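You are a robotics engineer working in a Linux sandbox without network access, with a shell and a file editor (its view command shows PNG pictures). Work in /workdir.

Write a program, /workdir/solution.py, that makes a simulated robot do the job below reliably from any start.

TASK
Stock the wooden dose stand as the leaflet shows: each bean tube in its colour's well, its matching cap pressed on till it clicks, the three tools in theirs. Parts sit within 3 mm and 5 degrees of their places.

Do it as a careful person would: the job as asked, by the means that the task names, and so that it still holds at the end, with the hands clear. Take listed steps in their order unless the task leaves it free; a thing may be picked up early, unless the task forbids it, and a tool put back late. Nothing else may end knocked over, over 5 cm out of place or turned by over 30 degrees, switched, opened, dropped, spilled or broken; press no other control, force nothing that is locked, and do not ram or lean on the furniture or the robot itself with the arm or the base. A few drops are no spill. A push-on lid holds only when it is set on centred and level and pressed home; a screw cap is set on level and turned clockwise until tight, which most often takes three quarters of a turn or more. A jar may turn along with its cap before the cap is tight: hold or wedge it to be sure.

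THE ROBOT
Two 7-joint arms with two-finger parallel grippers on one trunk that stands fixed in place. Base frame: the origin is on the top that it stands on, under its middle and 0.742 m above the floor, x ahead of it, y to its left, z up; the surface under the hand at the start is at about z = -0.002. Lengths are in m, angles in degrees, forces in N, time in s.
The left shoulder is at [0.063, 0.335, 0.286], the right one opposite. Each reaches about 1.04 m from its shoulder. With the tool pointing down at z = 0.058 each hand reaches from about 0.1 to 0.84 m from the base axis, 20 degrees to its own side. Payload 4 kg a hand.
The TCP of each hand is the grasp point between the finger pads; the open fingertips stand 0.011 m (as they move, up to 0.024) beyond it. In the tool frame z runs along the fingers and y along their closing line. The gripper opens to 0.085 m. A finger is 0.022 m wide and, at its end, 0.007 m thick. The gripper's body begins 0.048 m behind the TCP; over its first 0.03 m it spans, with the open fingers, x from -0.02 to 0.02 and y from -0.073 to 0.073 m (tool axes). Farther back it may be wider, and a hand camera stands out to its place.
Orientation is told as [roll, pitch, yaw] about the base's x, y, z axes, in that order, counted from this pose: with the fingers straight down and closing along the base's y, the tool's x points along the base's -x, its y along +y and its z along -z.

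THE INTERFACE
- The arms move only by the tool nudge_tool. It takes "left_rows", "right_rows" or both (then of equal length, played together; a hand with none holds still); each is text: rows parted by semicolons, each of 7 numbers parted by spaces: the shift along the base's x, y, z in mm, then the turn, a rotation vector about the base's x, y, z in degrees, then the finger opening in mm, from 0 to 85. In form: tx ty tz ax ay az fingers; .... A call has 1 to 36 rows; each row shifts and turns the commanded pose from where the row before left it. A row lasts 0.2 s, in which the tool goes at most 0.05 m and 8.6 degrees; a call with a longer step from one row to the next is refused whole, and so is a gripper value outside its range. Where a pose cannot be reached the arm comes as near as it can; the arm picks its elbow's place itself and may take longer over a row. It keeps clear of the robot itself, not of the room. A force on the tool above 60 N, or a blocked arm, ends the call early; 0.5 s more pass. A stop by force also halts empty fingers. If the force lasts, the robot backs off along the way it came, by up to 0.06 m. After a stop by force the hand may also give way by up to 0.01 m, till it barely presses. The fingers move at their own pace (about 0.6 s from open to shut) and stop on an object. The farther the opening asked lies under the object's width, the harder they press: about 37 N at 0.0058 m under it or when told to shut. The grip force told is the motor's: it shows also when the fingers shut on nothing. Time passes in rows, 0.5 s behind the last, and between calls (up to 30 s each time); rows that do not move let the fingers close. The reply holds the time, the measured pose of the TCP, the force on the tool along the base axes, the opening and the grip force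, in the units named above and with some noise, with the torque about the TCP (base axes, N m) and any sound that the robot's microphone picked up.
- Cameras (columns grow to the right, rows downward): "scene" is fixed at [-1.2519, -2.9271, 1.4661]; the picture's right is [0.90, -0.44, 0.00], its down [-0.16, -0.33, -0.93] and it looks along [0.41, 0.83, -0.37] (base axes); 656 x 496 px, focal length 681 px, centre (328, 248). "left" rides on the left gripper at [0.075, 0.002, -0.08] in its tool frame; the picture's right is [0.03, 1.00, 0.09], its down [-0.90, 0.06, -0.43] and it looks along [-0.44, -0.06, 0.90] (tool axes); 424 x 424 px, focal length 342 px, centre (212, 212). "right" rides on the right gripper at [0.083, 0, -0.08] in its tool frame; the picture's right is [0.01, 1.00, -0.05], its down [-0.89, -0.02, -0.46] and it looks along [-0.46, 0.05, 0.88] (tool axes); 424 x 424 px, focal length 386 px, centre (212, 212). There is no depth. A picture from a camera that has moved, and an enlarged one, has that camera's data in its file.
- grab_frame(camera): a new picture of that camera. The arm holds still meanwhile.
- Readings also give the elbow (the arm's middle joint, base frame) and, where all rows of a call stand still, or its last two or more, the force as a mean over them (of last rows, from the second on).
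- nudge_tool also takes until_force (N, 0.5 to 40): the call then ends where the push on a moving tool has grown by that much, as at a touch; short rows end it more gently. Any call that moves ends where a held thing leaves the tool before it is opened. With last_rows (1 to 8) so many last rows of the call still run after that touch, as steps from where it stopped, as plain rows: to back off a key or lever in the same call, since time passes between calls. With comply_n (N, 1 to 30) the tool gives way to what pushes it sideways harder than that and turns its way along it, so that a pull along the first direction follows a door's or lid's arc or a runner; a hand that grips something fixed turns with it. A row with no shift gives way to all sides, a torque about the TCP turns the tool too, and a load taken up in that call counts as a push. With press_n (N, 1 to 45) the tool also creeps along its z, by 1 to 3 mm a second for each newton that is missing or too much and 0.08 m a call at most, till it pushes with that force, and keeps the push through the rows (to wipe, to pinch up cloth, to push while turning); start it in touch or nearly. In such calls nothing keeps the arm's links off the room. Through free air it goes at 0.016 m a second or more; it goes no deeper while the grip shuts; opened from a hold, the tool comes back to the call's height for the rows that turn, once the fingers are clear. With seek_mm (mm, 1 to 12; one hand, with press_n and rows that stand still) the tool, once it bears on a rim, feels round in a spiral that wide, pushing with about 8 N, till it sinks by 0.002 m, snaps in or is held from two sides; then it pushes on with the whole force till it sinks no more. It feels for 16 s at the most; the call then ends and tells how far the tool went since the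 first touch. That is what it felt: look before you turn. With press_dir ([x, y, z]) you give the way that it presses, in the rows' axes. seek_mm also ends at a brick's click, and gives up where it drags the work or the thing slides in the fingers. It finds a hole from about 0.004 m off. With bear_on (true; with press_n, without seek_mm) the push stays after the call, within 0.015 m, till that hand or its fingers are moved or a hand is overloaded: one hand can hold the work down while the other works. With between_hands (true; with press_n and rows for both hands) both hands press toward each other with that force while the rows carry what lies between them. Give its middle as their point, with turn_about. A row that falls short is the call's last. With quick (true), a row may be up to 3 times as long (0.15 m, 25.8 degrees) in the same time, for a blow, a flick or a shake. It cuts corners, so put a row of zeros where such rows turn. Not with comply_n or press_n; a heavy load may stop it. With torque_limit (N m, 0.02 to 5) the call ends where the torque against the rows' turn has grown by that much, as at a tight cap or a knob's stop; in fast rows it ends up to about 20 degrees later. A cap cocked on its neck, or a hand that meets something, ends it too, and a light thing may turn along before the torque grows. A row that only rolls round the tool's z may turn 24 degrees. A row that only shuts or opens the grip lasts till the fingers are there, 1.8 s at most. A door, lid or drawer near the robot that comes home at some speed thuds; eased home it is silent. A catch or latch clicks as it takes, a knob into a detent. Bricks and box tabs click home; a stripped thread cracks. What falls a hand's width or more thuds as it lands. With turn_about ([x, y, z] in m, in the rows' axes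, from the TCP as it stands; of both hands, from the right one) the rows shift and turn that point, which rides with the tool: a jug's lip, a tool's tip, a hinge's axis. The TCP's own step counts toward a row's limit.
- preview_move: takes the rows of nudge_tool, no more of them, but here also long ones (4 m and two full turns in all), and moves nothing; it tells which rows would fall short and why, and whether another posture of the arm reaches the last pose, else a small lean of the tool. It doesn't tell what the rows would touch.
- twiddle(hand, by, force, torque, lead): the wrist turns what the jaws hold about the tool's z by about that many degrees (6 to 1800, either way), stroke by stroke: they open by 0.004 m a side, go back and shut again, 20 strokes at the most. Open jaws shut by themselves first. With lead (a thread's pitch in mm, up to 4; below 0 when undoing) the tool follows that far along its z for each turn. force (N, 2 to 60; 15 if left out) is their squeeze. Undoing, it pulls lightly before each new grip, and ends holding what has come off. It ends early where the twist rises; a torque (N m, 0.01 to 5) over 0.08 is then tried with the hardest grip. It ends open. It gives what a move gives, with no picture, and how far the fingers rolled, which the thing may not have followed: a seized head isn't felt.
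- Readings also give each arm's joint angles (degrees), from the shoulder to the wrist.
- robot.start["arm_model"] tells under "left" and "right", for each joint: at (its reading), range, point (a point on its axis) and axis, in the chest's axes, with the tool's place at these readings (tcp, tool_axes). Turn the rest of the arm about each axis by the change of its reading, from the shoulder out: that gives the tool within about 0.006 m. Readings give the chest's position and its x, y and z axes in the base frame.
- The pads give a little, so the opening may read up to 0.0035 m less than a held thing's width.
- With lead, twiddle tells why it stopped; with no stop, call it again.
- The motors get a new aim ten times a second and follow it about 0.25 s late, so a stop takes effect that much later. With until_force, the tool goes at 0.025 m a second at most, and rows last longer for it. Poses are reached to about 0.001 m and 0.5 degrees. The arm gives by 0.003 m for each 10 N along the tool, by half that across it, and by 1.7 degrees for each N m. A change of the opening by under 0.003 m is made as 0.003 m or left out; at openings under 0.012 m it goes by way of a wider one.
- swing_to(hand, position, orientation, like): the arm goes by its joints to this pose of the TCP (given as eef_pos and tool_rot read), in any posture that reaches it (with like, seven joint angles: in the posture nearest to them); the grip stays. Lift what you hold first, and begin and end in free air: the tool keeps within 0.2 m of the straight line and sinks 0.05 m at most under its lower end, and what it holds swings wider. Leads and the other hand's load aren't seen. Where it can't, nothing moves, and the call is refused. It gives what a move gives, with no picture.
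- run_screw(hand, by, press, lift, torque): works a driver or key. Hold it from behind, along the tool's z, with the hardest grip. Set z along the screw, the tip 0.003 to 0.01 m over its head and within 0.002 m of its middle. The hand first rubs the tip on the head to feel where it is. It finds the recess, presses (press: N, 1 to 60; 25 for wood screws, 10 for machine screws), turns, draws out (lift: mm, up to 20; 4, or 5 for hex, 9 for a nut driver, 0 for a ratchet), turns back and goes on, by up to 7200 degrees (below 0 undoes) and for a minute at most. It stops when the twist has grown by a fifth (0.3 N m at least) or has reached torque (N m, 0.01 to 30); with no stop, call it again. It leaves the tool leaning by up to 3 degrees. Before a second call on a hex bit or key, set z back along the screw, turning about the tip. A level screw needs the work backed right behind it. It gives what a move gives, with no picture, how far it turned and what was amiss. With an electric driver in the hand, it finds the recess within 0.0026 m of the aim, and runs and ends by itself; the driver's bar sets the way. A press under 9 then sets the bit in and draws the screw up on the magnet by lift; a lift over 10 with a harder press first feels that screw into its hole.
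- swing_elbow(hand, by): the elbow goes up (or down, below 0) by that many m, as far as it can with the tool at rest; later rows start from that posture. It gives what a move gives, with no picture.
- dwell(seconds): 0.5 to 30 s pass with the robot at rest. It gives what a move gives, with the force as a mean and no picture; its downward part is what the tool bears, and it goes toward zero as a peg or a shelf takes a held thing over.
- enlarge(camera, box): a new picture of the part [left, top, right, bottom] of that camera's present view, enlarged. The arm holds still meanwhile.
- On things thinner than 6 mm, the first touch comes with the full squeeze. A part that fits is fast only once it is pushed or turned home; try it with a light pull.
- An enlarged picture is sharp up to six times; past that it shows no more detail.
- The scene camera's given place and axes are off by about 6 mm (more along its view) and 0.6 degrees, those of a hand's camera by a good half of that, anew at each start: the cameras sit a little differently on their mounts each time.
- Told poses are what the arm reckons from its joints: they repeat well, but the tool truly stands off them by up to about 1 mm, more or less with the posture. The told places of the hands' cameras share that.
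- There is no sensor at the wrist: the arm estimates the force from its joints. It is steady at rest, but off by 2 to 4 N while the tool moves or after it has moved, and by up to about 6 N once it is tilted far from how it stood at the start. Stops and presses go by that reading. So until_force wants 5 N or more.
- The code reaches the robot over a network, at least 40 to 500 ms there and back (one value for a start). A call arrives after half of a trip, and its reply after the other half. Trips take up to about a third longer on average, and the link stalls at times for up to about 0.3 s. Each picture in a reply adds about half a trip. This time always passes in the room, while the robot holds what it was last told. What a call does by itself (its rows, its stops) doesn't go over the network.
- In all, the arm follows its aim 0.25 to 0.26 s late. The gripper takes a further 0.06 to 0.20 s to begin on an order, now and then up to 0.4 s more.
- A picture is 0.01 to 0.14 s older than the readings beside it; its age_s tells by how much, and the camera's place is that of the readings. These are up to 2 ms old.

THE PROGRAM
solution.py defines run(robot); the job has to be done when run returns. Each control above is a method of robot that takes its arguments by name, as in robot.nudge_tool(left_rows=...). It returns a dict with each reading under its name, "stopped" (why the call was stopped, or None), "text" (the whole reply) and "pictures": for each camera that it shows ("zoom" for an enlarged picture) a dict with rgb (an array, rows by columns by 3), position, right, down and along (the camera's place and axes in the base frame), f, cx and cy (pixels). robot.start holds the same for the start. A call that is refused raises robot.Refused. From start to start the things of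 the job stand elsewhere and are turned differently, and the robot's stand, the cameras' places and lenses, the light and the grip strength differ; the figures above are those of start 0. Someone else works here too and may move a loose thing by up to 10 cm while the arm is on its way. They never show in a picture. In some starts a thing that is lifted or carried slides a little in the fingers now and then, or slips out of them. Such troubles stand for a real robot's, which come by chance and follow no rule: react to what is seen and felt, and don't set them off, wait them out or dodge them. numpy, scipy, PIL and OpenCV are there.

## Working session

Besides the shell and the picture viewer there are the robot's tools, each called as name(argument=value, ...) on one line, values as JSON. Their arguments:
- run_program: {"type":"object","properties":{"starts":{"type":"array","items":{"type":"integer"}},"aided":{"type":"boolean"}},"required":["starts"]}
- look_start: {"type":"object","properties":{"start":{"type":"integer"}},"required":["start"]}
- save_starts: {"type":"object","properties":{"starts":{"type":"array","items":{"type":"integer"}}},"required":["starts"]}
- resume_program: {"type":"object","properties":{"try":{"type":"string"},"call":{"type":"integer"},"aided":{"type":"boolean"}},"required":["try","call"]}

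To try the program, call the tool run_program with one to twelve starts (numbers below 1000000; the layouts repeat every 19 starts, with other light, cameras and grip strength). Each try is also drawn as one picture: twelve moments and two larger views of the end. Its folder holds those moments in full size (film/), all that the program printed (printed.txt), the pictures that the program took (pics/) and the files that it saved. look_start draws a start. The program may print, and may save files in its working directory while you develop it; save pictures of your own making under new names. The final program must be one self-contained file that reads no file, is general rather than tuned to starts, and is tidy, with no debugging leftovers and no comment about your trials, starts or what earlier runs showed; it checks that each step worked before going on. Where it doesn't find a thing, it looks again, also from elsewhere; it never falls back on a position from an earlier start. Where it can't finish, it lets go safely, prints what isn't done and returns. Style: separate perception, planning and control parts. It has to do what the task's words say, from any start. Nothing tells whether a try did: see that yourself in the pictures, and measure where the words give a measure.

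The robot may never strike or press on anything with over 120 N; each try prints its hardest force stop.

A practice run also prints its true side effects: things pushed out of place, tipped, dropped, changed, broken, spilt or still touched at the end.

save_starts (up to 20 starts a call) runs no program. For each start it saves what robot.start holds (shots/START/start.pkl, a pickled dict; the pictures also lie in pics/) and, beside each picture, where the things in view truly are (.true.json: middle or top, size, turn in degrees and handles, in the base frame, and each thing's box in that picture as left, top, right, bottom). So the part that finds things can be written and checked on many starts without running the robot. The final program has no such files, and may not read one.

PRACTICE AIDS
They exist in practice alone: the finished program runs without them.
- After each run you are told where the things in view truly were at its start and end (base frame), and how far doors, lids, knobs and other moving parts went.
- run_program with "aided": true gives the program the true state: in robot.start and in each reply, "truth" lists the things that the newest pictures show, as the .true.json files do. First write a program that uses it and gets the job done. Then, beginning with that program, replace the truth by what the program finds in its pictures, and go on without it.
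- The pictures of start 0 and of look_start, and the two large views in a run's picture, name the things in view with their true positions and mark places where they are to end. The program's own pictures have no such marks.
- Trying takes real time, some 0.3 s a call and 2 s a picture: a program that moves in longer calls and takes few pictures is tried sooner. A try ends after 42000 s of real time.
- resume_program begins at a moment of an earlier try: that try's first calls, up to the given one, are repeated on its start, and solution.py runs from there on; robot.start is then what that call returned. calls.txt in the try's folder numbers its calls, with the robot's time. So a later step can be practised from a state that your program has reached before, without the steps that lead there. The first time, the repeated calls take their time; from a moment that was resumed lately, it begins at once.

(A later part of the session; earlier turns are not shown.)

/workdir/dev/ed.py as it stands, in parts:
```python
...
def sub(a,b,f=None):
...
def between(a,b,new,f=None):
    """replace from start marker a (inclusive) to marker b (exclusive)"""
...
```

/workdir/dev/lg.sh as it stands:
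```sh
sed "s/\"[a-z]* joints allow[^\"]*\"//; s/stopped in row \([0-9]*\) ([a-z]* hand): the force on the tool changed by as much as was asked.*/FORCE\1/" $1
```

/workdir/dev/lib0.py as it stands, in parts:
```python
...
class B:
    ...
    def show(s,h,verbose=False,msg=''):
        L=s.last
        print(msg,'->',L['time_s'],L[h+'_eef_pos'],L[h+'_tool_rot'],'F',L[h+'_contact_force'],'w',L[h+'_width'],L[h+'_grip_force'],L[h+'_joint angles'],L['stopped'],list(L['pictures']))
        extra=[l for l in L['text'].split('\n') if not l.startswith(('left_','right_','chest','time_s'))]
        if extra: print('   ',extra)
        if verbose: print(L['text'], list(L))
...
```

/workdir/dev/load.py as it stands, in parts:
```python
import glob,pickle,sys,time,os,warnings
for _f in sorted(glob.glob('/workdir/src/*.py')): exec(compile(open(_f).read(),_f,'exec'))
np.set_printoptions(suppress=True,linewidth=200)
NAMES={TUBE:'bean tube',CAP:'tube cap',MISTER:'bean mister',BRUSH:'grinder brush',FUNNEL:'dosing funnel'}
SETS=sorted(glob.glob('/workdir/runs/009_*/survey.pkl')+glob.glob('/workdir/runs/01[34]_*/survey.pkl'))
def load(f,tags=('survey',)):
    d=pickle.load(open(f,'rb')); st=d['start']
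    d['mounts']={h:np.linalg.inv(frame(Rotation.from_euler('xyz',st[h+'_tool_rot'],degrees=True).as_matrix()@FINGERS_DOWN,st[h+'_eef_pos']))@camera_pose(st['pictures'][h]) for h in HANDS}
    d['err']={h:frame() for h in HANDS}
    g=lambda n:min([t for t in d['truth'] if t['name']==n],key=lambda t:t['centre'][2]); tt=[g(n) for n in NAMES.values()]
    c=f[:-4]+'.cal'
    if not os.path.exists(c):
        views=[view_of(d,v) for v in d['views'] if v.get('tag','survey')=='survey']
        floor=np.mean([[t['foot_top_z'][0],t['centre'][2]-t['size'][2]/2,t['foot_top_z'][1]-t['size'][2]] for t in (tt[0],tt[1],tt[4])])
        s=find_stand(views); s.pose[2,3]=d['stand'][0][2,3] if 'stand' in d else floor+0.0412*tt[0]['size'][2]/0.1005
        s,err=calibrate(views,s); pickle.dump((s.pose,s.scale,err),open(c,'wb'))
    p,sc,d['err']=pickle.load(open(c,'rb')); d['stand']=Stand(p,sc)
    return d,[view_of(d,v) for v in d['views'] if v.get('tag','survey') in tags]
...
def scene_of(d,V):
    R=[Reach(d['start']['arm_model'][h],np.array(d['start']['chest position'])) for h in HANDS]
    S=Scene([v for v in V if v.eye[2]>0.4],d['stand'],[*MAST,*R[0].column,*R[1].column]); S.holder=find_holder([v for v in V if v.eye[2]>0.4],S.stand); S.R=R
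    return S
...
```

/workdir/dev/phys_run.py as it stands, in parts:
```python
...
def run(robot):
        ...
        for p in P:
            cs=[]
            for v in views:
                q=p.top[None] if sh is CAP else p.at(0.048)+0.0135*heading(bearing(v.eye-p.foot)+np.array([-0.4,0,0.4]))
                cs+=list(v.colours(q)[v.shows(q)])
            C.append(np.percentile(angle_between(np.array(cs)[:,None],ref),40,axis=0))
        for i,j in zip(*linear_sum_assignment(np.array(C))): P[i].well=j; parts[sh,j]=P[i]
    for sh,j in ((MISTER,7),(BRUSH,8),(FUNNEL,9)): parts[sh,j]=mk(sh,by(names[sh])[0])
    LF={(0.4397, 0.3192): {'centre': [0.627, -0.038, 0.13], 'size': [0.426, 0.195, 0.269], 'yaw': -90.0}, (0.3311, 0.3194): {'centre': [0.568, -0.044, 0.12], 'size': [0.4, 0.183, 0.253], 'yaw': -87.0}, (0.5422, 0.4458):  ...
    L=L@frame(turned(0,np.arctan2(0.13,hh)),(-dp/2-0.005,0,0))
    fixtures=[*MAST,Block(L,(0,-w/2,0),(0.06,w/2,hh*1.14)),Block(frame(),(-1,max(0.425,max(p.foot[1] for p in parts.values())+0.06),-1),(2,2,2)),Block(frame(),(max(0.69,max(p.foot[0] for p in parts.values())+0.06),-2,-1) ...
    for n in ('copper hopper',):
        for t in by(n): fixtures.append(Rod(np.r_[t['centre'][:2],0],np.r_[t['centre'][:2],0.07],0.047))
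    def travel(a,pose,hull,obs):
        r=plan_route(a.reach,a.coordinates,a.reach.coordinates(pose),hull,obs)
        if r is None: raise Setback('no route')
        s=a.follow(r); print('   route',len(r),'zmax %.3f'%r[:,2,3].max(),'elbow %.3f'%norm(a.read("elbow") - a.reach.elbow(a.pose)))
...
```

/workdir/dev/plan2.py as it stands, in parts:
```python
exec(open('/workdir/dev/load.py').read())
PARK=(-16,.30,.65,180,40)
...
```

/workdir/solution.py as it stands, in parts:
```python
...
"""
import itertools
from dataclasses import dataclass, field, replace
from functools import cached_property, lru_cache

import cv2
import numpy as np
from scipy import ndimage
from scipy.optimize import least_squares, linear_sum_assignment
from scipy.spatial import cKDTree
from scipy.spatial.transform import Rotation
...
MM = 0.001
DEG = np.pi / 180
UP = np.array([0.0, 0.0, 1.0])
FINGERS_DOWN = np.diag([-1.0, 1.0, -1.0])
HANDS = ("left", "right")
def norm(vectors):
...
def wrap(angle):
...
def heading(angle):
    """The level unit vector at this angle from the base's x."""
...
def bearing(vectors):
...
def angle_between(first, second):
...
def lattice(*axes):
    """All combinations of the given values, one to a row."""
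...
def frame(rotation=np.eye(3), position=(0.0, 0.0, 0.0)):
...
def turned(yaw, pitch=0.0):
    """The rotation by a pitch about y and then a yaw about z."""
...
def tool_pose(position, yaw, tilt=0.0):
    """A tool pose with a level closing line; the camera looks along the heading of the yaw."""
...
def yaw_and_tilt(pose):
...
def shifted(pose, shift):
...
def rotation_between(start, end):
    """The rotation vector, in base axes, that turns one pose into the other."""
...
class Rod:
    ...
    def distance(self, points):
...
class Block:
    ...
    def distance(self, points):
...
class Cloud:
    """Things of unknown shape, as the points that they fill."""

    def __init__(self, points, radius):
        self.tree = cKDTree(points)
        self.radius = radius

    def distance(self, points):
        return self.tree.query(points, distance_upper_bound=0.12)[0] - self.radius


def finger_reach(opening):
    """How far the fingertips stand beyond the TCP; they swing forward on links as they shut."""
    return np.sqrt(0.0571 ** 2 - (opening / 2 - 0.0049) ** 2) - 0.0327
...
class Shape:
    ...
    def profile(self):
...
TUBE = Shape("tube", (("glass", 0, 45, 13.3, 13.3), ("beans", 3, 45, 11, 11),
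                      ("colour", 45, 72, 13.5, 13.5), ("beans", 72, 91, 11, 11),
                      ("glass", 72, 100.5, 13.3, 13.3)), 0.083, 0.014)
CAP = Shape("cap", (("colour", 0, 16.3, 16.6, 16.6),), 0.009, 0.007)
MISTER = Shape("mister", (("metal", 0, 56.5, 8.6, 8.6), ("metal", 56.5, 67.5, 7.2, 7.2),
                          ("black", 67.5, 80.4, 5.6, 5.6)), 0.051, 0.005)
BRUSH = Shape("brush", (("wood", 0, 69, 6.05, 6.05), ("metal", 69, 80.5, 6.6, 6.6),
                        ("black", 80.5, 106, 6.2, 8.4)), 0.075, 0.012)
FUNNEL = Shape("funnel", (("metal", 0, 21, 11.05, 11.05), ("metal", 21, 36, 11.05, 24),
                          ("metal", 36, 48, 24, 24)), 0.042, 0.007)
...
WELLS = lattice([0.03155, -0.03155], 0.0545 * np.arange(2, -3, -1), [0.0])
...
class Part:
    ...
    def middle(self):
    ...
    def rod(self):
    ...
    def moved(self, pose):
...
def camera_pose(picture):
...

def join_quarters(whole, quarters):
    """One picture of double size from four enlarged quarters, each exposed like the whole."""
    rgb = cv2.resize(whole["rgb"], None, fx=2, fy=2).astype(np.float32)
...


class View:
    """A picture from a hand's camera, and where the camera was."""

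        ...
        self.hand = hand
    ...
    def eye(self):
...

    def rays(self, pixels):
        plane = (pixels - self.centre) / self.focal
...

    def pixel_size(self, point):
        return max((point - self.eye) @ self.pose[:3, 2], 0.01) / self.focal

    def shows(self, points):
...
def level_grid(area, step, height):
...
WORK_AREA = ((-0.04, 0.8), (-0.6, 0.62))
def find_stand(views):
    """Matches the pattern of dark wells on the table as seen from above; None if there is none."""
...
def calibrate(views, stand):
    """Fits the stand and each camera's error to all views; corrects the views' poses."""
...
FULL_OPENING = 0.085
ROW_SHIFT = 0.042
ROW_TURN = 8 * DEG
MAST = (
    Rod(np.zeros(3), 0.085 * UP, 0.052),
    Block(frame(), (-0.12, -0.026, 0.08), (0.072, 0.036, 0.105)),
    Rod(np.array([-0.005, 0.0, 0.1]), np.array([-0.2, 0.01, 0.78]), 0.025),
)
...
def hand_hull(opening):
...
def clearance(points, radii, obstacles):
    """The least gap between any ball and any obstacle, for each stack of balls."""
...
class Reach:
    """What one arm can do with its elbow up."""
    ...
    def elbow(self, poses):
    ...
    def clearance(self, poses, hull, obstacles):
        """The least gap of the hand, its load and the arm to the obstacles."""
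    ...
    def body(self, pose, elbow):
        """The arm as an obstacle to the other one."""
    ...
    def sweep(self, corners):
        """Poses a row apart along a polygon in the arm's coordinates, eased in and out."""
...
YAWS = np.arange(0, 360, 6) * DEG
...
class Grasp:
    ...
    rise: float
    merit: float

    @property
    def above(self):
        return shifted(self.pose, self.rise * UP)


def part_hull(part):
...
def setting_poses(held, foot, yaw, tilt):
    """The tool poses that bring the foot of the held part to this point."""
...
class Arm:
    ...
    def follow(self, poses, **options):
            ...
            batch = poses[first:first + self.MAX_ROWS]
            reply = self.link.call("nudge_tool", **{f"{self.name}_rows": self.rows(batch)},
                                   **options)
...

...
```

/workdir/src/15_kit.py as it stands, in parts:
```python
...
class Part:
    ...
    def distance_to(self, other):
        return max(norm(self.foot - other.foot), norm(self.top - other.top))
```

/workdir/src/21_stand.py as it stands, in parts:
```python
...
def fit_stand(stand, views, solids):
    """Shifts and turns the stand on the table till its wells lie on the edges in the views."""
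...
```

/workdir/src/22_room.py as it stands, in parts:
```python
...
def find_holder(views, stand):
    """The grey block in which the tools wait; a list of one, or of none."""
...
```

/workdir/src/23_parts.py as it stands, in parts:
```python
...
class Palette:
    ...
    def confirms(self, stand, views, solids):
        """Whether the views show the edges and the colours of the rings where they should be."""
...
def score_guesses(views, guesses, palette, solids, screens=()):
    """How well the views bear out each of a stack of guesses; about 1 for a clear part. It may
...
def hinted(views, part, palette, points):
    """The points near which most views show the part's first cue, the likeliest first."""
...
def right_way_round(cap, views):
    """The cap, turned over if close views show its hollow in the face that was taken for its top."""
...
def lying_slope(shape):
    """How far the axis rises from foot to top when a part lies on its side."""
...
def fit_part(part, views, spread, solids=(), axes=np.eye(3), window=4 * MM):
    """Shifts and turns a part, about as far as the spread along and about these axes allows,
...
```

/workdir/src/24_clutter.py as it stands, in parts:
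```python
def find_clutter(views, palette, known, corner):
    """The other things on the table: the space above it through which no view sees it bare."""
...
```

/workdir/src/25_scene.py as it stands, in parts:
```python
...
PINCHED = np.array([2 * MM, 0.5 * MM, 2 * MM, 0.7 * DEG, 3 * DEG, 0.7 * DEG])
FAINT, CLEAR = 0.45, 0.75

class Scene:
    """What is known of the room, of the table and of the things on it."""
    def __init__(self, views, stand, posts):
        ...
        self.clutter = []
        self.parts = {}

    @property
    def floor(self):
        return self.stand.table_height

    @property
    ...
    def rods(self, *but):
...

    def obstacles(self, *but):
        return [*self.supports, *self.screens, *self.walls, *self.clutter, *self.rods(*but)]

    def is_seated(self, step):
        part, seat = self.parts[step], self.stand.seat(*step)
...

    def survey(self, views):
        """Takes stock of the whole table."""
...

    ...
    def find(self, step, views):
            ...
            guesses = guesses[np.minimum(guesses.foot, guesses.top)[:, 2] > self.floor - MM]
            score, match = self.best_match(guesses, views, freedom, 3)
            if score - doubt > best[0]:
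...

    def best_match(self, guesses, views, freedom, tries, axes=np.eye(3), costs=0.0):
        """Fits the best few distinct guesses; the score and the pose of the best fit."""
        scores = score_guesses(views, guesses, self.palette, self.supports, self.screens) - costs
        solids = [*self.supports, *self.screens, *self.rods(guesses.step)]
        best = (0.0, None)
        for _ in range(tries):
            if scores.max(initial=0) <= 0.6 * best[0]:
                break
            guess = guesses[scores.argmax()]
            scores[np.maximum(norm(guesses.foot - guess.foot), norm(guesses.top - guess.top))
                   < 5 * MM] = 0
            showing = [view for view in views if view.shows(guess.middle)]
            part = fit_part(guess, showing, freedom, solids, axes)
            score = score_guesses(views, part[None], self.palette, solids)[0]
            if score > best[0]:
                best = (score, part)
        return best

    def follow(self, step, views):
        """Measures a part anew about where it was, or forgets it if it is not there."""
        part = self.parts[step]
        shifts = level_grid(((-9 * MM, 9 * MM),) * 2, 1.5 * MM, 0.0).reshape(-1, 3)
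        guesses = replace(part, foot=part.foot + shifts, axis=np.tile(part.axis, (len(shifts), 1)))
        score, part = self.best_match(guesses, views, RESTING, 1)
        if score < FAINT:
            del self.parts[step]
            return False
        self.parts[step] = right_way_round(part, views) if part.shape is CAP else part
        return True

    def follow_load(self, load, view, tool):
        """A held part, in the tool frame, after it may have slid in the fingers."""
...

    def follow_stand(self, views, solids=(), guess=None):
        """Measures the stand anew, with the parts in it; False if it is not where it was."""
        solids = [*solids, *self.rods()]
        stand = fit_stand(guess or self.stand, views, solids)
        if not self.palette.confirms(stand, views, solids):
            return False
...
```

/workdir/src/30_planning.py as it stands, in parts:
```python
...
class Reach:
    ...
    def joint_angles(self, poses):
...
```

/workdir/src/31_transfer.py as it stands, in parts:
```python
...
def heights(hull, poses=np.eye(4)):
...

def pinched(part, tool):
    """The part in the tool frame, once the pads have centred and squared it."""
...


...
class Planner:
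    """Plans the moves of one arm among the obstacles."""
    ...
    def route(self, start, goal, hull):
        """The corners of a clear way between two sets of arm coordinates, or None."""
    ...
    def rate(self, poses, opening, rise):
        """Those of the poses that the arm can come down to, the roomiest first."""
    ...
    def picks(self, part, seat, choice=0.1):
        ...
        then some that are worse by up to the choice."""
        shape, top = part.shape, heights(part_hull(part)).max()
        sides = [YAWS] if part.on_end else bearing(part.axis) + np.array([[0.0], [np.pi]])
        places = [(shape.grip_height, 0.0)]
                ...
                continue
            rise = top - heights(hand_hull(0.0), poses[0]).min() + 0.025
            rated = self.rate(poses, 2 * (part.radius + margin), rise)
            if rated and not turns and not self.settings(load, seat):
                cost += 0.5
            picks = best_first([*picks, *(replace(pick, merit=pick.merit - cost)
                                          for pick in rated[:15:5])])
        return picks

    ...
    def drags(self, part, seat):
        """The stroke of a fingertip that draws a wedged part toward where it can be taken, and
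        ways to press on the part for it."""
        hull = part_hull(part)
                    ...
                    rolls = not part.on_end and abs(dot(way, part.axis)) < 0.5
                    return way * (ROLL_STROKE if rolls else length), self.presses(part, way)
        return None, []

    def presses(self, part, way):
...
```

```bash
cd /workdir && cat > src/40_control.py <<'E'
# ==================================================================================================
# Control
# ==================================================================================================

MAX_ROWS = 36
LEG_ROWS = 10
ELBOW_DRIFT = 0.015
TOUCH_FORCE = 7
CLICK_FORCE = 47


class Setback(Exception):
    """An action did not work out; the job looks again and tries anew."""


class Link:
    """The robot with its latest readings."""

    def __init__(self, robot):
        self.robot = robot
        self.readings = robot.start
        self.heard_click = False

    def call(self, control, **arguments):
        try:
            reply = getattr(self.robot, control)(**arguments)
        except self.robot.Refused as refusal:
            raise Setback(f"{control} was refused: {refusal}") from refusal
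        if "time_s" in reply:
            self.readings = reply
        self.heard_click |= bool(re.search(r"heard:.*(snap|click)", reply["text"]))
        return reply


class Arm:
    """Moves one arm and its fingers, and takes pictures with its camera."""

    def __init__(self, link, name):
        self.link = link
        self.name = name
        start = link.robot.start
        self.reach = Reach(start["arm_model"][name], np.array(start["chest position"]))
        self.mount = np.linalg.inv(self.pose) @ camera_pose(start["pictures"][name])
        self.camera_error = frame()
        self.aim = self.pose
        self.opening = FULL_OPENING
        self.load = None

    def read(self, reading):
        return np.array(self.link.readings[f"{self.name}_{reading}"], float)

    @property
    def pose(self):
        rotation = Rotation.from_euler("xyz", self.read("tool_rot"), degrees=True).as_matrix()
        return frame(rotation @ FINGERS_DOWN, self.read("eef_pos"))

    @property
    def width(self):
        return float(np.clip(self.read("width"), 0, FULL_OPENING))

    @property
    def coordinates(self):
        roll = np.pi - self.reach.senses[6] * self.read("joint angles")[6] * DEG
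        return self.reach.coordinates(self.aim, roll)

    def look(self):
        self.rest()
        height, width = self.link.robot.start["pictures"][self.name]["rgb"].shape[:2]
        reply = self.link.call("enlarge", camera=self.name, box=[0, 0, width, height])
        view = View(reply["pictures"]["zoom"], self.name, self.mount, self.width)
        view.pose = view.told @ self.camera_error
        return view

    def rows(self, poses):
        steps = [[*(end[:3, 3] - start[:3, 3]) / MM, *rotation_between(start, end) / DEG,
                  self.opening / MM] for start, end in zip([self.aim, *poses], poses)]
        return ";".join(" ".join(f"{value:.4f}" for value in step) for step in steps)

    def follow(self, poses, **options):
        """Goes through poses a row apart; True if a touch that was asked for ends it early."""
        for first in range(0, len(poses), MAX_ROWS):
            batch = poses[first:first + MAX_ROWS]
            rows = {f"{self.name}_rows": self.rows(batch)}
            reply = self.link.call("nudge_tool", **rows, **options)
            stop = reply["stopped"] or ("out of reach" if "out of reach" in reply["text"] else "")
            self.aim = self.pose if stop else batch[-1]
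            if self.load and ("left the tool" in stop or self.width < 5 * MM):
                self.load = None
                raise Setback("it slipped out of the fingers")
            if "as was asked" in stop:
                return True
            if stop:
                raise Setback(stop)
        return False

    def rest(self, rows=1):
        """Lets the arm settle; later moves count from where it then truly is."""
        self.follow([self.aim] * rows)
        self.aim = self.pose

    def set_fingers(self, opening):
        self.opening = opening
        self.rest(2)

    def slide(self, goal, step=0.02, **options):
        """Goes straight to a pose nearby."""
        shift, turn = goal[:3, 3] - self.aim[:3, 3], rotation_between(self.aim, goal)
        rows = max(int(np.ceil(max(norm(shift) / step, norm(turn) / ROW_TURN))), 1)
        shares = np.linspace(0, 1, rows + 1)[1:, None]
        rotations = Rotation.from_rotvec(shares * turn).as_matrix() @ self.aim[:3, :3]
        return self.follow(frame(rotations, self.aim[:3, 3] + shares * shift), **options)

    def rise(self, height):
        self.slide(shifted(self.aim, height * UP))

    def feel(self, goal, step=2 * MM):
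        """Goes slowly toward a pose; True if it touches something on the way."""
        return self.slide(goal, step, until_force=TOUCH_FORCE)

    def seek(self):
        """Lets the load, which bears on a rim, feel round for the hole."""
        self.follow([self.aim] * 2, press_n=TOUCH_FORCE + 1, seek_mm=4, press_dir=[0, 0, -1])
        self.aim = self.pose

    def press_till_click(self):
        for _ in range(16):
            if self.link.heard_click or self.read("contact_force")[2] > CLICK_FORCE:
                break
            self.rise(-2 * MM)

    def travel(self, corners):
        """Goes along a polygon in the arm's coordinates, more gently with a load."""
        poses = self.reach.sweep(corners, 0.6 if self.load else 1.0)
        *legs, last = np.array_split(poses, 1 + len(poses) // LEG_ROWS)
        for leg in legs:
            self.follow(leg)
            self.raise_elbow()
        self.follow(last)

    def raise_elbow(self):
        """The plans count on an elbow that is up, but it drifts sideways as the hand turns."""
        if norm(self.read("elbow") - self.reach.elbow(self.pose)) < ELBOW_DRIFT:
            return
        joints = self.reach.joint_angles(self.aim) / DEG
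        angles = Rotation.from_matrix(self.aim[:3, :3] @ FINGERS_DOWN).as_euler("xyz", degrees=True)
        self.link.call("swing_to", hand=self.name, position=self.aim[:3, 3].tolist(),
                       orientation=angles.tolist(), like=joints.tolist())
        self.aim = self.pose


E
cat > src/50_job.py <<'E'
# ==================================================================================================
# The job
# ==================================================================================================

# Stations of the left arm, in its coordinates; the right arm mirrors them.
READY = (-27, 0.30, 0.39, 117, 0)
PARK = (-16, 0.30, 0.65, 180, 40)
OUTLOOKS = ((-16, 0.30, 0.595, 180, 17), (-17, 0.41, 0.42, 107, 8), (-52, 0.29, 0.42, 142, 3),
            (-24, 0.30, 0.42, 204, 5), (-31, 0.37, 0.42, 296, 8))
# The yaw and the tilt of the left hand for close pictures of the stand.
STAND_SIGHTS = ((270, 0), (180, -15), (90, 15), (0, 0))
SEARCH_SPOTS = lattice((0.1, 0.33, 0.56), (-0.4, -0.15, 0.1, 0.35), (0.0,))
ACTIONS_PER_STEP = 40


class Crew:
    """The two arms at the table: one moves and looks while the other waits out of its way."""

    def __init__(self, robot):
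        self.link = Link(robot)
        self.arms = [Arm(self.link, hand) for hand in HANDS]
        self.active = self.arms[0]
        self.scene = None

    def explore(self):
        """Gets to know the table from high above it, and the cameras' errors from the stand."""
        for arm in reversed(self.arms):
            arm.rise(max(READY[2] - arm.aim[2, 3], 0))
            self.fly(arm, arm.reach.station(*READY))
            self.fly(arm, arm.reach.station(*PARK))
        posts = [*MAST, *(solid for arm in self.arms for solid in arm.reach.column)]
        for _ in range(3):
            far = self.tour()
            stand = find_stand(far)
            if stand is None:
                continue
            close, tops = zip(*(self.measure_stand(arm, stand) for arm in self.arms))
            if None in tops or np.ptp(tops) > 3 * MM:
                continue
            views = [*far, *itertools.chain(*close)]
            stand.pose[2, 3] = np.mean(tops)
            stand, errors = calibrate(views, stand)
            scene = Scene(far, stand, posts)
            if all(scene.palette.confirms(stand, group, []) for group in close):
                for arm in self.arms:
                    arm.camera_error = errors[arm.name]
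                scene.survey(views)
                self.scene = scene
                return
        raise Setback("the dose stand was not found")

    @staticmethod
    def fly(arm, goal):
        """Moves straight to coordinates high over the things on the table."""
        arm.travel([arm.coordinates, goal])
        arm.raise_elbow()

    def tour(self):
        """Views of the whole table; both arms begin and end parked."""
        views = []
        for arm in self.arms:
            for station in OUTLOOKS:
                self.fly(arm, arm.reach.station(*station))
                views.append(arm.look())
            self.fly(arm, arm.reach.station(*PARK))
        return views

    def measure_stand(self, arm, stand):
        """Close views of the stand, and the height of its top as the shut fingertips feel it."""
        side, views = np.sign(arm.reach.foot[1]), []
        for yaw, tilt in np.array(STAND_SIGHTS) * DEG:
            pose = tool_pose(stand.pose[:3, 3] + (-0.015, 0, 0.2), side * yaw, tilt)
            self.fly(arm, arm.reach.coordinates(pose))
            views.append(arm.look())
        touch = tool_pose(stand.wells[7:9].mean(axis=0) + finger_reach(0) * UP, np.pi)
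        arm.opening = 0.0
        self.fly(arm, arm.reach.coordinates(shifted(touch, 0.18 * UP)))
        arm.slide(shifted(touch, 0.09 * UP))
        felt = arm.feel(shifted(touch, 0.02 * UP), 5 * MM) or arm.feel(shifted(touch, -0.02 * UP))
        arm.rest()
        top = arm.pose[2, 3] - finger_reach(0) if felt else None
        arm.slide(shifted(touch, 0.18 * UP), ROW_SHIFT)
        arm.opening = FULL_OPENING
        self.fly(arm, arm.reach.station(*PARK))
        return views, top

    def planner(self, arm, *but):
        other = self.arms[1 - self.arms.index(arm)].reach
        parked = other.body(other.pose(other.station(*PARK)))
        return Planner(arm.reach, [*self.scene.obstacles(*but), *parked], self.scene.floor)

    def go(self, arm, pose, opening=FULL_OPENING):
        """Brings an arm to a pose, and empty fingers to an opening; False if no way is clear."""
        narrow = min(arm.opening, opening)
        hull = hand_hull(round(arm.width if arm.load else narrow, 3))
        hull = hull + part_hull(arm.load) if arm.load else hull
        corners = self.planner(arm).route(arm.coordinates, arm.reach.coordinates(pose), hull)
        if corners is None or not (arm is self.active or self.park()):
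            return False
        self.active, arm.opening = arm, narrow
        arm.travel(corners)
        if not arm.load and opening > narrow:
            arm.set_fingers(opening)
        return True

    def park(self):
        reach = self.active.reach
        return self.go(self.active, reach.pose(reach.station(*PARK)))

    def approach(self, options):
        """Brings an arm over the best of these pairs of arm and contact that it has a way to."""
        def merit(option):
            arm, contact = option
            turn = abs(arm.reach.coordinates(contact.pose)[3] - arm.coordinates[3])
            return contact.merit + 0.25 * (arm is self.active) - 0.04 * turn

        while options:
            arm, best = max(options, key=merit)
            if self.go(arm, best.above, best.opening):
                return best
            options = [(other, contact) for other, contact in options if other is not arm
                       or norm(rotation_between(contact.pose, best.pose)) > 40 * DEG]
        return None

    def look_around(self, point, distance):
        """Views of a point from several sides, by the nearer arm unless one holds a part."""
        arms = sorted(self.arms, key=lambda arm: norm(point - arm.reach.foot)
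                      - 0.25 * (arm is self.active))
        views = []
        for arm in [self.active] if self.active.load else arms:
            if len(views) < 3:
                lookouts = self.planner(arm).lookouts(point, arm.mount, distance)
                views += [arm.look() for pose in lookouts if self.go(arm, pose)]
        return views


class Job:
    """Works through the leaflet's steps, each time with the action that is due next."""

    def __init__(self, crew):
        self.crew = crew
        self.scene = crew.scene
        self.random = np.random.default_rng(0)
        self.setbacks = 0

    def complete(self, step):
        """Works on a step till its part sits in its place; False if that does not come about."""
        link, self.setbacks = self.crew.link, 0
        link.heard_click = False
        for _ in range(ACTIONS_PER_STEP):
            try:
                if self.crew.active.load:
                    self.deliver(step)
                elif step not in self.scene.parts:
                    if not self.search(step):
                        return False
                elif not self.scene.is_seated(step):
                    if not (self.fetch(step) or self.make_room(step)):
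                        raise Setback("there is no way to take it")
                elif step[0] is CAP and not link.heard_click:
                    self.press_home(step)
                else:
                    return True
            except Setback as setback:
                print(f"{step_name(step)}: {setback}")
                self.setbacks += 1
                self.scene.forget(step)
        return False

    def search(self, step):
        """Looks for a part where it was last, then all over the table, then closer everywhere."""
        crew, scene = self.crew, self.scene
        last = scene.last_places.get(step, scene.stand.pose[:3, 3]) * (1, 1, 0)
        scene.update(crew.look_around(last, 0.4), CLEAR)
        if step not in scene.parts and crew.park():
            scene.survey(crew.tour())
        for spot in sorted(SEARCH_SPOTS, key=lambda spot: norm(spot - last)):
            if step not in scene.parts:
                scene.update(crew.look_around(spot, 0.33), LIKELY)
        if step not in scene.parts:
            return False
        if not scene.is_seated(step):
            scene.examine(step, crew.look_around(scene.parts[step].middle, 0.26))
        return True

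    def options(self, plan, step):
        """What a planner's method offers for a part, by either arm. After setbacks chance has a
        say, so that the same mistake is not made over and over."""
        part, seat = self.scene.parts[step], self.scene.stand.seat(*step)
        spread = 0.05 * min(max(self.setbacks - 1, 0), 4)
        return [(arm, replace(contact, merit=self.random.normal(contact.merit, spread)))
                for arm in self.crew.arms for contact in plan(self.crew.planner(arm, step), part, seat)]

    def fetch(self, step):
        """Takes a part up, unless it turns out to lie elsewhere; False if there is no way to it."""
        planned = self.scene.parts[step]
        pick = self.crew.approach(self.options(Planner.picks, step))
        if pick is None:
            return False
        arm = self.crew.active
        if not self.scene.follow(step, [arm.look()]):
            raise Setback("it is not where it was")
        if self.scene.parts[step].distance_to(planned) > 3 * MM:
            return True
        goal = carried_along(pick.pose, planned, self.scene.parts[step])
        arm.slide(shifted(goal, pick.rise * UP))
        if arm.feel(goal, 5 * MM) and arm.pose[2, 3] > goal[2, 3] + 2 * MM:
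            arm.slide(pick.above)
            raise Setback("the hand met something on its way down")
        part = fit_part(self.scene.parts[step], [arm.look()], RESTING / 3, self.scene.solids(step),
                        window=2 * MM)
        arm.slide(carried_along(pick.pose, planned, part))
        arm.set_fingers(0.0)
        if not part.radius < arm.width < 2 * part.radius + 3 * MM:
            arm.set_fingers(pick.opening)
            arm.slide(pick.above)
            raise Setback("the fingers did not close on it")
        arm.load = pinched(part, arm.pose)
        with self.carrying(arm):
            arm.rise(pick.rise)
        return True

    @contextmanager
    def carrying(self, arm):
        """Keeps the scene told of what an arm holds, and of where the part left the fingers."""
        step = self.scene.held = arm.load.step
        self.scene.parts.pop(step, None)
        try:
            yield
        finally:
            self.scene.last_places[step] = arm.pose[:3, 3]
            self.scene.held = step if arm.load else None

    def make_room(self, step):
        """Draws a wedged part out under a fingertip, or else takes a loose neighbour away."""
        drag = self.crew.approach(self.options(Planner.drags, step))
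        part, arm = self.scene.parts[step], self.crew.active
        if drag is None:
            gaps = {other: part.rod.distance(part_hull(neighbour).centres).min()
                    for other, neighbour in self.scene.parts.items()
                    if other != step and not self.scene.is_seated(other)}
            return any(self.fetch(other) for other in sorted(gaps, key=gaps.get) if gaps[other] < 0.06)
        if not arm.feel(shifted(drag.pose, -4 * MM * UP)):
            arm.slide(drag.above)
            raise Setback("the fingertips did not find it")
        arm.rise(-MM)
        arm.slide(shifted(arm.aim, drag.stroke), 3 * MM)
        arm.rise(0.05)
        self.scene.parts[step] = replace(part, foot=part.foot + drag.stroke / 2)
        self.scene.examine(step, self.crew.look_around(part.middle + drag.stroke, 0.26))
        return True

    def deliver(self, step):
        """Puts the held part into its seat, or else down where it can be taken in a better way."""
        arm = self.crew.active
        with self.carrying(arm):
            if arm.load.step != step or not any(self.insert(arm) for _ in range(3)):
                self.lay_over(arm)

    def hover(self, arm):
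        """Brings the held part over its seat; the setting that is meant, or None."""
        planner = self.crew.planner(arm, (TUBE, arm.load.well))
        settings = planner.settings(arm.load, self.scene.stand.seat(*arm.load.step))
        return self.crew.approach([(arm, setting) for setting in settings])

    def insert(self, arm):
        """Lowers the held part into its seat and lets go; False if it does not go in."""
        scene, setting = self.scene, self.hover(arm)
        view = arm.look()
        if setting and not scene.follow_stand([view], [arm.load.moved(arm.pose).rod]):
            scene.update(self.crew.look_around(scene.stand.pose[:3, 3], 0.4), CLEAR)
            setting, view = self.hover(arm), arm.look()
        if setting is None:
            return False
        arm.load = scene.follow_load(arm.load, view, arm.pose)
        seat, depth = scene.stand.seat(*arm.load.step), arm.load.shape.seat_depth
        goal = setting_poses(arm.load, seat.foot, yaw_and_tilt(setting.pose)[0])
        if norm(rotation_between(goal, setting.pose)) > 4 * DEG:
            return False
        for _ in range(2):
            arm.slide(shifted(goal, (depth + 6 * MM) * UP))
            arm.rest()

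        def has_entered():
            return arm.pose[2, 3] - goal[2, 3] < max(depth / 2, depth - 9 * MM)

        arm.feel(shifted(goal, -8 * MM * UP), 3 * MM)
        if not has_entered():
            arm.seek()
        if not has_entered():
            arm.slide(shifted(goal, setting.rise * UP))
            return False
        self.let_go(arm, setting, seat)
        if not (scene.follow(seat.step, [arm.look()]) and scene.is_seated(seat.step)):
            raise Setback("it is not seen in its seat")
        return True

    def lay_over(self, arm):
        seat = self.scene.stand.seat(*arm.load.step)
        layovers = self.crew.planner(arm).layovers(arm.load, seat)
        layover = self.crew.approach([(arm, layover) for layover in layovers])
        if layover is None:
            raise Setback("there is no free spot to put it on")
        arm.feel(shifted(layover.pose, -8 * MM * UP))
        part = arm.load.moved(arm.pose)
        self.let_go(arm, layover, part)
        self.scene.examine(part.step, self.crew.look_around(part.middle, 0.26))

    def let_go(self, arm, contact, part):
        """Opens the fingers from a part that now rests there, and lifts them clear of it."""
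        arm.load, self.scene.parts[part.step] = None, part
        arm.set_fingers(contact.opening)
        arm.rise(clearing_rise(part, arm.pose))

    def press_home(self, step):
        """Presses a cap down with the shut fingertips till it clicks."""
        cap, arm = self.scene.stand.seat(*step), self.crew.active
        poses = tool_pose(cap.top + finger_reach(0) * UP, YAWS)
        presses = self.crew.planner(arm, step).rate(poses, 0.0, 0.015)
        press = self.crew.approach([(arm, press) for press in presses])
        if press is None:
            raise Setback("there is no way to press it")
        if arm.feel(shifted(press.pose, -5 * MM * UP)) and arm.pose[2, 3] < press.pose[2, 3] + 5 * MM:
            arm.press_till_click()
        arm.rise(0.04)
        if not self.crew.link.heard_click:
            raise Setback("it did not click")

    def finish(self):
        """Puts down whatever is still held, and takes the hand away."""
        if self.crew.active.load:
            self.lay_over(self.crew.active)
        self.crew.park()


def step_name(step):
    shape, well = step
    return f"{COLOURS[well]} {shape.name}" if well < len(COLOURS) else shape.name


def run(robot):
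    undone = list(STEPS)
    try:
        crew = Crew(robot)
        crew.explore()
        job = Job(crew)
        for step in STEPS * 2:
            due = step in undone and not (step[0] is CAP and (TUBE, step[1]) in undone)
            if due and job.complete(step):
                undone.remove(step)
        job.finish()
    except Setback as setback:
        print(f"Stopped: {setback}")
    print("Not done: " + ", ".join(map(step_name, undone)) if undone else "The stand is stocked.")
E
python3 - <<'E'
exec(open('/workdir/dev/ed.py').read())
sub('''import itertools
from dataclasses import dataclass, field, replace
''','''import itertools
import re
from contextlib import contextmanager
from dataclasses import dataclass, replace
''')
sub('from scipy.optimize import least_squares, linear_sum_assignment\n','')
sub('''    merit: float

    @property
    def above''','''    merit: float
    stroke: np.ndarray = None

    @property
    def above''')
sub('''def pinched(part, tool):''','''def clearing_rise(part, pose):
    """How far the hand rises from this pose to be well clear of the part."""
    return heights(part_hull(part)).max() - heights(hand_hull(0.0), pose).min() + 0.025


def carried_along(pose, before, after):
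    """A pose at a part, after the part has shifted and turned on the table."""
    turn = turned(0.0 if before.on_end else bearing(after.axis) - bearing(before.axis))
    return frame(turn, after.grip - turn @ before.grip) @ pose


def pinched(part, tool):''')
sub('''            rise = top - heights(hand_hull(0.0), poses[0]).min() + 0.025
            rated = self.rate(poses, 2 * (part.radius + margin), rise)
''','''            rated = self.rate(poses, 2 * (part.radius + margin), clearing_rise(part, poses[0]))
''')
sub("        shape, top = part.shape, heights(part_hull(part)).max()\n","        shape = part.shape\n")
sub("rated[:15:5]","rated[::3]")
sub('''        """The stroke of a fingertip that draws a wedged part toward where it can be taken, and
        ways to press on the part for it."""''','''        """Ways to press on a wedged part and draw it toward where it can be taken."""''')
sub('''                    return way * (ROLL_STROKE if rolls else length), self.presses(part, way)
        return None, []
''','''                    stroke = way * (ROLL_STROKE if rolls else min(length, 0.04))
                    return [replace(press, stroke=stroke) for press in self.presses(part, way)]
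        return []
''')
# scene
sub('FAINT, CLEAR = 0.45, 0.75','FAINT, LIKELY, CLEAR = 0.45, 0.55, 0.72')
sub('''        self.parts = {}

''','''        self.parts = {}
        self.held = None
        self.last_places = {}
        self.refuted = []

''')
between('    def obstacles(self, *but):','    def is_seated','''    def solids(self, *but):
        return [*self.supports, *self.screens, *self.rods(*but)]

    def obstacles(self, *but):
        return [*self.solids(*but), *self.walls, *self.clutter]

''')
between('    def survey(self, views):','    def best_match','''    def forget(self, step):
        """Gives up a part's place; a match at the same place will count for less."""
        if step in self.parts:
            self.refuted.append(self.parts.pop(step))
            self.last_places[step] = self.refuted[-1].middle

    def survey(self, views):
        """Takes stock of the whole table."""
        self.holder = find_holder(views, self.stand)
        self.update(views, LIKELY)
        self.clutter = [find_clutter(views, self.palette, self.solids(), self.corner)]

    def update(self, views, least_score):
        """Checks the stand and the loose parts in the views, and looks for the missing parts."""
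        wells = [view for view in views if view.shows(self.stand.wells).sum() >= 5]
        if len(wells) >= 2 and not self.follow_stand(wells):
            self.follow_stand(views, guess=find_stand(views))
        for step, part in list(self.parts.items()):
            if not self.is_seated(step) and sum(view.shows(part.middle) for view in views) >= 3:
                self.follow(step, views)
        for step in sorted(STEPS, key=lambda step: (step[0] is FUNNEL, step[1] >= WHITE)):
            if views and step not in self.parts and step != self.held:
                score, part = self.find(step, views)
                if score >= least_score:
                    self.parts[step] = part
                    self.clutter = [cloud.without(part.rod) for cloud in self.clutter]

    def examine(self, step, views):
        """Finds out anew how a part lies that is near its last place, or forgets it."""
        if len(views) >= 2:
            part = self.parts.pop(step)
            score, match = self.find(step, views, part.middle)
            self.parts[step] = match if score >= FAINT else part
            if score < FAINT:
                self.forget(step)

    def bases(self, part):
        """The points that a part may rest on, and those that it may stand on besides."""
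        table = level_grid(WORK_AREA, 3 * MM, self.floor).reshape(-1, 3)
        level = [table[clearance(table[:, None], 0, self.supports) > 2 * MM]]
        sunk = [[self.stand.seat(part.shape, well).foot for well in range(len(WELLS))]]
        for block in self.supports:
            level.append(table[block.distance(table) < MM] * (1, 1, 0) + block.pose[2, 3] * UP)
        if self.holder and part.shape is not CAP:
            sunk.append(level[-1] - HOLDER_DEPTH * part.scale * UP)
        return np.vstack(level), np.vstack(sunk)

    def attitudes(self, part):
        """Upright, upside down, lying and leaning: the places that a part's first cue may have,
        its axes, its freedom in a fit, and the doubt in such a match."""
        shape, (level, sunk), slope = part.shape, self.bases(part), lying_slope(part.shape)
        lying = shape.profile[0, 2] * np.cos(slope) + shape.cue_height * np.sin(slope)
        sideways = turned(np.arange(0, 360, 9) * DEG, np.pi / 2 - slope)[:, :, 2]
        for bases, height, axes, doubt in ((np.vstack([level, sunk]), shape.cue_height, [UP], 0.0),
                                           (level, shape.height - shape.cue_height, [-UP], 0.08),
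                                           (level, lying, sideways, 0.08)):
            yield bases + height * part.scale * UP, np.array(axes), RESTING, doubt
        space = lattice(*(np.arange(*span, 6 * MM) for span in (*WORK_AREA, (0.012, 0.13))))
        spiral = turned(np.arange(400) * 137.5 * DEG, np.arccos(np.linspace(1, -1, 400)))
        yield space + self.floor * UP, spiral[:, :, 2], LEANING, 0.2

    def find(self, step, views, near=None):
        """The score and the pose of the best match for a part in the views."""
        part = self.stand.seat(*step)
        solids = [*self.solids((TUBE, part.well)), *self.walls]
        refuted = [other for other in self.refuted if other.step == step]
        best = (0.0, part)
        for places, axes, freedom, doubt in self.attitudes(part):
            places = places if near is None else places[norm(places - near) < 0.06]
            places = hinted(views, part, self.palette, places)
            places = places[clearance(places[:, None], 0, solids) > 0.3 * part.radius]
            places = places[:100000 // len(axes)]
            feet = places[:, None] - part.shape.cue_height * part.scale * axes
            guesses = replace(part, foot=feet.reshape(-1, 3), axis=np.tile(axes, (len(places), 1)))
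            if doubt:
                spine = np.linspace(guesses.foot, guesses.top, 3, axis=1)
                guesses = guesses[(spine[..., 2].min(axis=1) > self.floor - MM)
                                  & (clearance(spine, 0, solids) > -4 * MM)]
            costs = sum(0.15 * (guesses.distance_to(other) < 0.012) for other in refuted)
            score, match = self.best_match(guesses, views, freedom, 3, costs=costs + doubt)
            if score > best[0]:
                best = (score, match)
            if best[0] >= CLEAR + 2 * doubt:
                break
        return best

''')
between('    def best_match(self','    def follow_load','''    def best_match(self, guesses, views, freedom, tries, axes=np.eye(3), costs=0.0):
        """Fits the best few distinct guesses; the score, less its cost, and the pose of the best."""
        costs = np.broadcast_to(costs, len(guesses.foot))
        scores = score_guesses(views, guesses, self.palette, self.supports, self.screens) - costs
        solids, best = self.solids(guesses.step), (0.0, None)
        for _ in range(tries):
            if scores.max(initial=0) <= 0.6 * best[0]:
                break
            guess, cost = guesses[scores.argmax()], costs[scores.argmax()]
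            scores[guesses.distance_to(guess) < 5 * MM] = 0
            showing = [view for view in views if view.shows(guess.middle)]
            part = fit_part(guess, showing, freedom, solids, axes)
            score = score_guesses(views, part[None], self.palette, solids)[0] - cost
            if score > best[0]:
                best = (score, part)
        return best

    def follow(self, step, views):
        """Measures a part anew about where it was, or forgets it if it is not there."""
        part = self.parts[step]
        shifts = level_grid(((-9 * MM, 9 * MM),) * 2, 1.5 * MM, 0.0).reshape(-1, 3)
        guesses = replace(part, foot=part.foot + shifts, axis=np.tile(part.axis, (len(shifts), 1)))
        score, part = self.best_match(guesses, views, RESTING, 1)
        if score < FAINT:
            self.forget(step)
            return False
        self.parts[step] = right_way_round(part, views) if part.shape is CAP else part
        return True

''')
sub("        return max(norm(self.foot - other.foot), norm(self.top - other.top))","        return np.maximum(norm(self.foot - other.foot), norm(self.top - other.top))")
sub('''        solids = [*solids, *self.rods()]
        stand = fit_stand(guess or self.stand, views, solids)
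''','''        solids, pose = [*solids, *self.rods()], (guess or self.stand).pose.copy()
        pose[2, 3] = self.stand.pose[2, 3]
        stand = fit_stand(replace(self.stand, pose=pose), views, solids)
''')
sub('''        return self.tree.query(points, distance_upper_bound=0.12)[0] - self.radius
''','''        return self.tree.query(points, distance_upper_bound=0.12)[0] - self.radius

    def without(self, solid):
        return Cloud(self.tree.data[solid.distance(self.tree.data) > 0.02], self.radius)
''')
between('def join_quarters','class View','')
between('    def rays(self, pixels):','    def pixel_size','')
sub("import glob,pickle,sys,time,os,warnings\n","import glob,pickle,sys,time,os,warnings\nfrom scipy.optimize import linear_sum_assignment\n",'/workdir/dev/load.py')
E
cat > dev/wrap.py <<'E'


# ---------------------------------------------------------------- dev wrapper
import sys,pickle,time,os,traceback,resource
DEV=dict(drop=0.0,offset=0.0,steps=None,seed=0)
NAMES={TUBE:'bean tube',CAP:'tube cap',MISTER:'bean mister',BRUSH:'grinder brush',FUNNEL:'dosing funnel'}
def plain(o):
    if isinstance(o,Shape): return ('@shape',o.name)
    if isinstance(o,Cloud): return ('@cloud',o.tree.data.astype('f4'),o.radius)
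    if isinstance(o,(Part,Stand,Rod,Block,Palette,Scene,Contact)): return ('@obj',type(o).__name__,plain(vars(o)))
    if isinstance(o,dict): return {plain(k):plain(v) for k,v in o.items()}
    if isinstance(o,(list,tuple)): return type(o)(plain(v) for v in o)
    return o
_run=run
def run(robot):
    real=sys.stdout; sys.stdout=open('log.txt','w',buffering=1); np.set_printoptions(suppress=True,linewidth=200,precision=3)
    G=dict(depth=0,n=0,truth=[],tag=[],crew=None,calls=0,drops=0); rec=open('rec.pkl','wb'); T0=time.time(); rng=np.random.default_rng(DEV['seed']+int(1e4*robot.start['left_eef_pos'][0]))
    pickle.dump({k:robot.start[k] for k in ('arm_model','chest position')},rec)
    def say(*a): print('  '*G['depth']+' '.join(str(x) for x in a))
    def desc(p): return f'{p.shape.name}{p.well}@{p.middle.round(3)} ax{p.axis.round(2)}'
    def err(p):
        c=[t for t in G['truth'] if t['name']==NAMES[p.shape]]
        if not c: return ''
        t=min(c,key=lambda t:norm(np.array(t['centre'])-p.middle)); return f"true-seen {((np.array(t['centre'])-p.middle)/MM).round(1)} tilt {t['tilt']}"
    def show(x):
        if isinstance(x,Part): return desc(x)
        if isinstance(x,Contact): return f'{G["crew"].active.name} {np.round(np.array(yaw_and_tilt(x.pose))/DEG)} m{x.merit:.2f} o{x.opening:.3f}'+('' if x.stroke is None else f' stroke {x.stroke}')
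        if isinstance(x,tuple) and len(x)==2 and isinstance(x[0],Shape): return f'{x[0].name}{x[1]}'
        if isinstance(x,list) and x and isinstance(x[0],View): return f'v{x[0].n}-{x[-1].n}'
        if isinstance(x,(bool,np.bool_)): return str(x)
        return ''
    def trace(cls,name,before=True):
        f=getattr(cls,name)
        def g(self,*a,**k):
            if before: say(name,*filter(None,map(show,a)),'t=%.0f/%.0f'%(G['crew'].link.readings['time_s'],time.time()-T0))
            G['depth']+=1; G['tag'].append(name)
            try: r=f(self,*a,**k)
            finally: G['depth']-=1; G['tag'].pop()
            if not before or r is False: say(name,'->',show(r))
            return r
        setattr(cls,name,g)
    def patch(cls,name):
        def deco(g):
            f=getattr(cls,name); setattr(cls,name,lambda self,*a,**k:g(f,self,*a,**k))
        return deco
    @patch(Crew,'__init__')
    def _(f,self,r): f(self,r); G['crew']=self
    @patch(Link,'call')
    def _(f,self,c,**k):
        r=f(self,c,**k); G['calls']+=1
        if c=='enlarge': G['truth']=r.get('truth',[]); G['pic']=r['pictures']['zoom']
        elif 'heard' in r['text'] or 'seek_mm' in k or r['stopped'] and 'as was asked' not in r['stopped']:
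            say('TEXT',[l[:250] for l in r['text'].split('\n') if not l.startswith(('left','right','chest','time_s'))],'F',r[G['crew'].active.name+'_contact_force'])
        return r
    @patch(Arm,'look')
    def _(f,self):
        v=f(self); v.n=G['n']; G['n']+=1; p=dict(G['pic']); p['rgb']=cv2.imencode('.png',p['rgb'])[1]
        pickle.dump(dict(n=v.n,pic=p,hand=self.name,mount=self.mount,err=self.camera_error,width=self.width,pose=self.pose,truth=G['truth'],tag='/'.join(G['tag']),step=plain(G.get('step')),scene=plain(G['crew'].scene),load=plain(self.load)),rec); rec.flush()
        return v
    @patch(Scene,'best_match')
    def _(f,self,*a,**k): r=f(self,*a,**k); G['score']=r[0]; return r
    @patch(Scene,'follow')
    def _(f,self,step,views):
        p=self.parts[step]; r=f(self,step,views); q=self.parts.get(step,p)
        if len(views)==1 or not r: say('follow',show(step),show(views),r,'%.2f'%G['score'],'moved',((q.middle-p.middle)/MM).round(1),err(q),'' if q.axis[2]>0.99 else q.axis)
        return r
    @patch(Scene,'find')
    def _(f,self,step,views,*a):
        t=time.time(); s,p=f(self,step,views,*a)
        if 'explore' not in G['tag'] or s<0.8 or p.axis[2]<0.99: say('find',show(views),'%.2f'%s,desc(p),err(p),'%.0fs'%(time.time()-t))
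        return s,p
    @patch(Scene,'follow_load')
    def _(f,self,load,view,tool):
        r=f(self,load,view,tool); say('load v%d %.2f'%(view.n,G['score']),'' if r is load else f'SLID {((r.foot-load.foot)/MM).round(1)} {angle_between(r.axis,load.axis)/DEG:.1f}deg',err(r.moved(tool))); return r
    @patch(Scene,'follow_stand')
    def _(f,self,views,*a,**k):
        w=self.stand.wells; r=f(self,views,*a,**k); d=norm(self.stand.wells-w).max()/MM
        if not r or d>1.2: say('stand',show(views),r,'moved %.1f'%d)
        return r
    @patch(Arm,'seek')
    def _(f,self):
        p=self.pose; f(self); say('SEEK went',((self.pose[:3,3]-p[:3,3])@p[:3,:3]/MM).round(1))
    @patch(Arm,'feel')
    def _(f,self,goal,*a):
        if G['tag'][-1]=='insert' and DEV['offset']:
            o=DEV['offset']*rng.uniform(0.3,1)*heading(rng.uniform(0,7)); say('OFFSET',(o@goal[:3,:3]/MM).round(1)); self.slide(shifted(self.aim,o)); goal=shifted(goal,o)
        r=f(self,goal,*a)
        if r or G['tag'][-1]!='fetch': say('feel',r,'off',((self.pose[:3,3]-goal[:3,3])/MM).round(1))
        return r
    @patch(Arm,'travel')
    def _(f,self,corners):
        if self.load and G['drop'] and G['tag'][-2]=='insert':
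            G['drop']=False; G['drops']+=1; P=self.reach.sweep(corners,0.6); k=rng.integers(1,len(P)+1); a=max(k-6,0)
            if a: self.follow(P[:a])
            rows=[r.split() for r in self.rows(P[a:k]).split(';')]
            for r in rows[-3:]: r[-1]='%.1f'%(self.width/MM+14)
            self.link.call('nudge_tool',**{self.name+'_rows':';'.join(' '.join(r) for r in rows)}); self.aim=self.pose
            say('DEVDROP',desc(self.load.moved(self.pose))); self.load=None; self.opening=self.width; raise Setback('dev drop')
        f(self,corners); d=norm(self.read('elbow')-self.reach.elbow(self.pose))
        if d>0.035: say('drift %.3f'%d)
    @patch(Job,'complete')
    def _(f,self,step):
        G['step']=step; G['drop']=rng.random()<DEV['drop']
        if DEV['steps'] and STEPS.index(step) not in DEV['steps']: return True
        return f(self,step)
    for n in ('complete','search','fetch','make_room','insert','lay_over','press_home','finish'): trace(Job,n)
    trace(Crew,'explore'); trace(Crew,'tour'); trace(Crew,'approach',False)
    try: _run(robot)
    except BaseException: traceback.print_exc(file=sys.stdout)
    say('END calls',G['calls'],'pics',G['n'],'cpu %.0f'%time.process_time(),'real %.0f'%(time.time()-T0),'MB',resource.getrusage(0).ru_maxrss//1024)
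    sys.stdout=real
E
cat > dev/build.sh <<'E'
# usage: sh dev/build.sh ["DEV.update(...)"]   (no args: final build)
cd /workdir; if [ $# -eq 0 ]; then cat src/*.py > solution.py; else (cat src/*.py dev/wrap.py; echo "$1") > solution.py; fi; python3 -m py_compile solution.py; rm -rf __pycache__
E
sh dev/build.sh "pass"; python3 -m pyflakes solution.py 2>/dev/null | head
```

```text
(no output)
```

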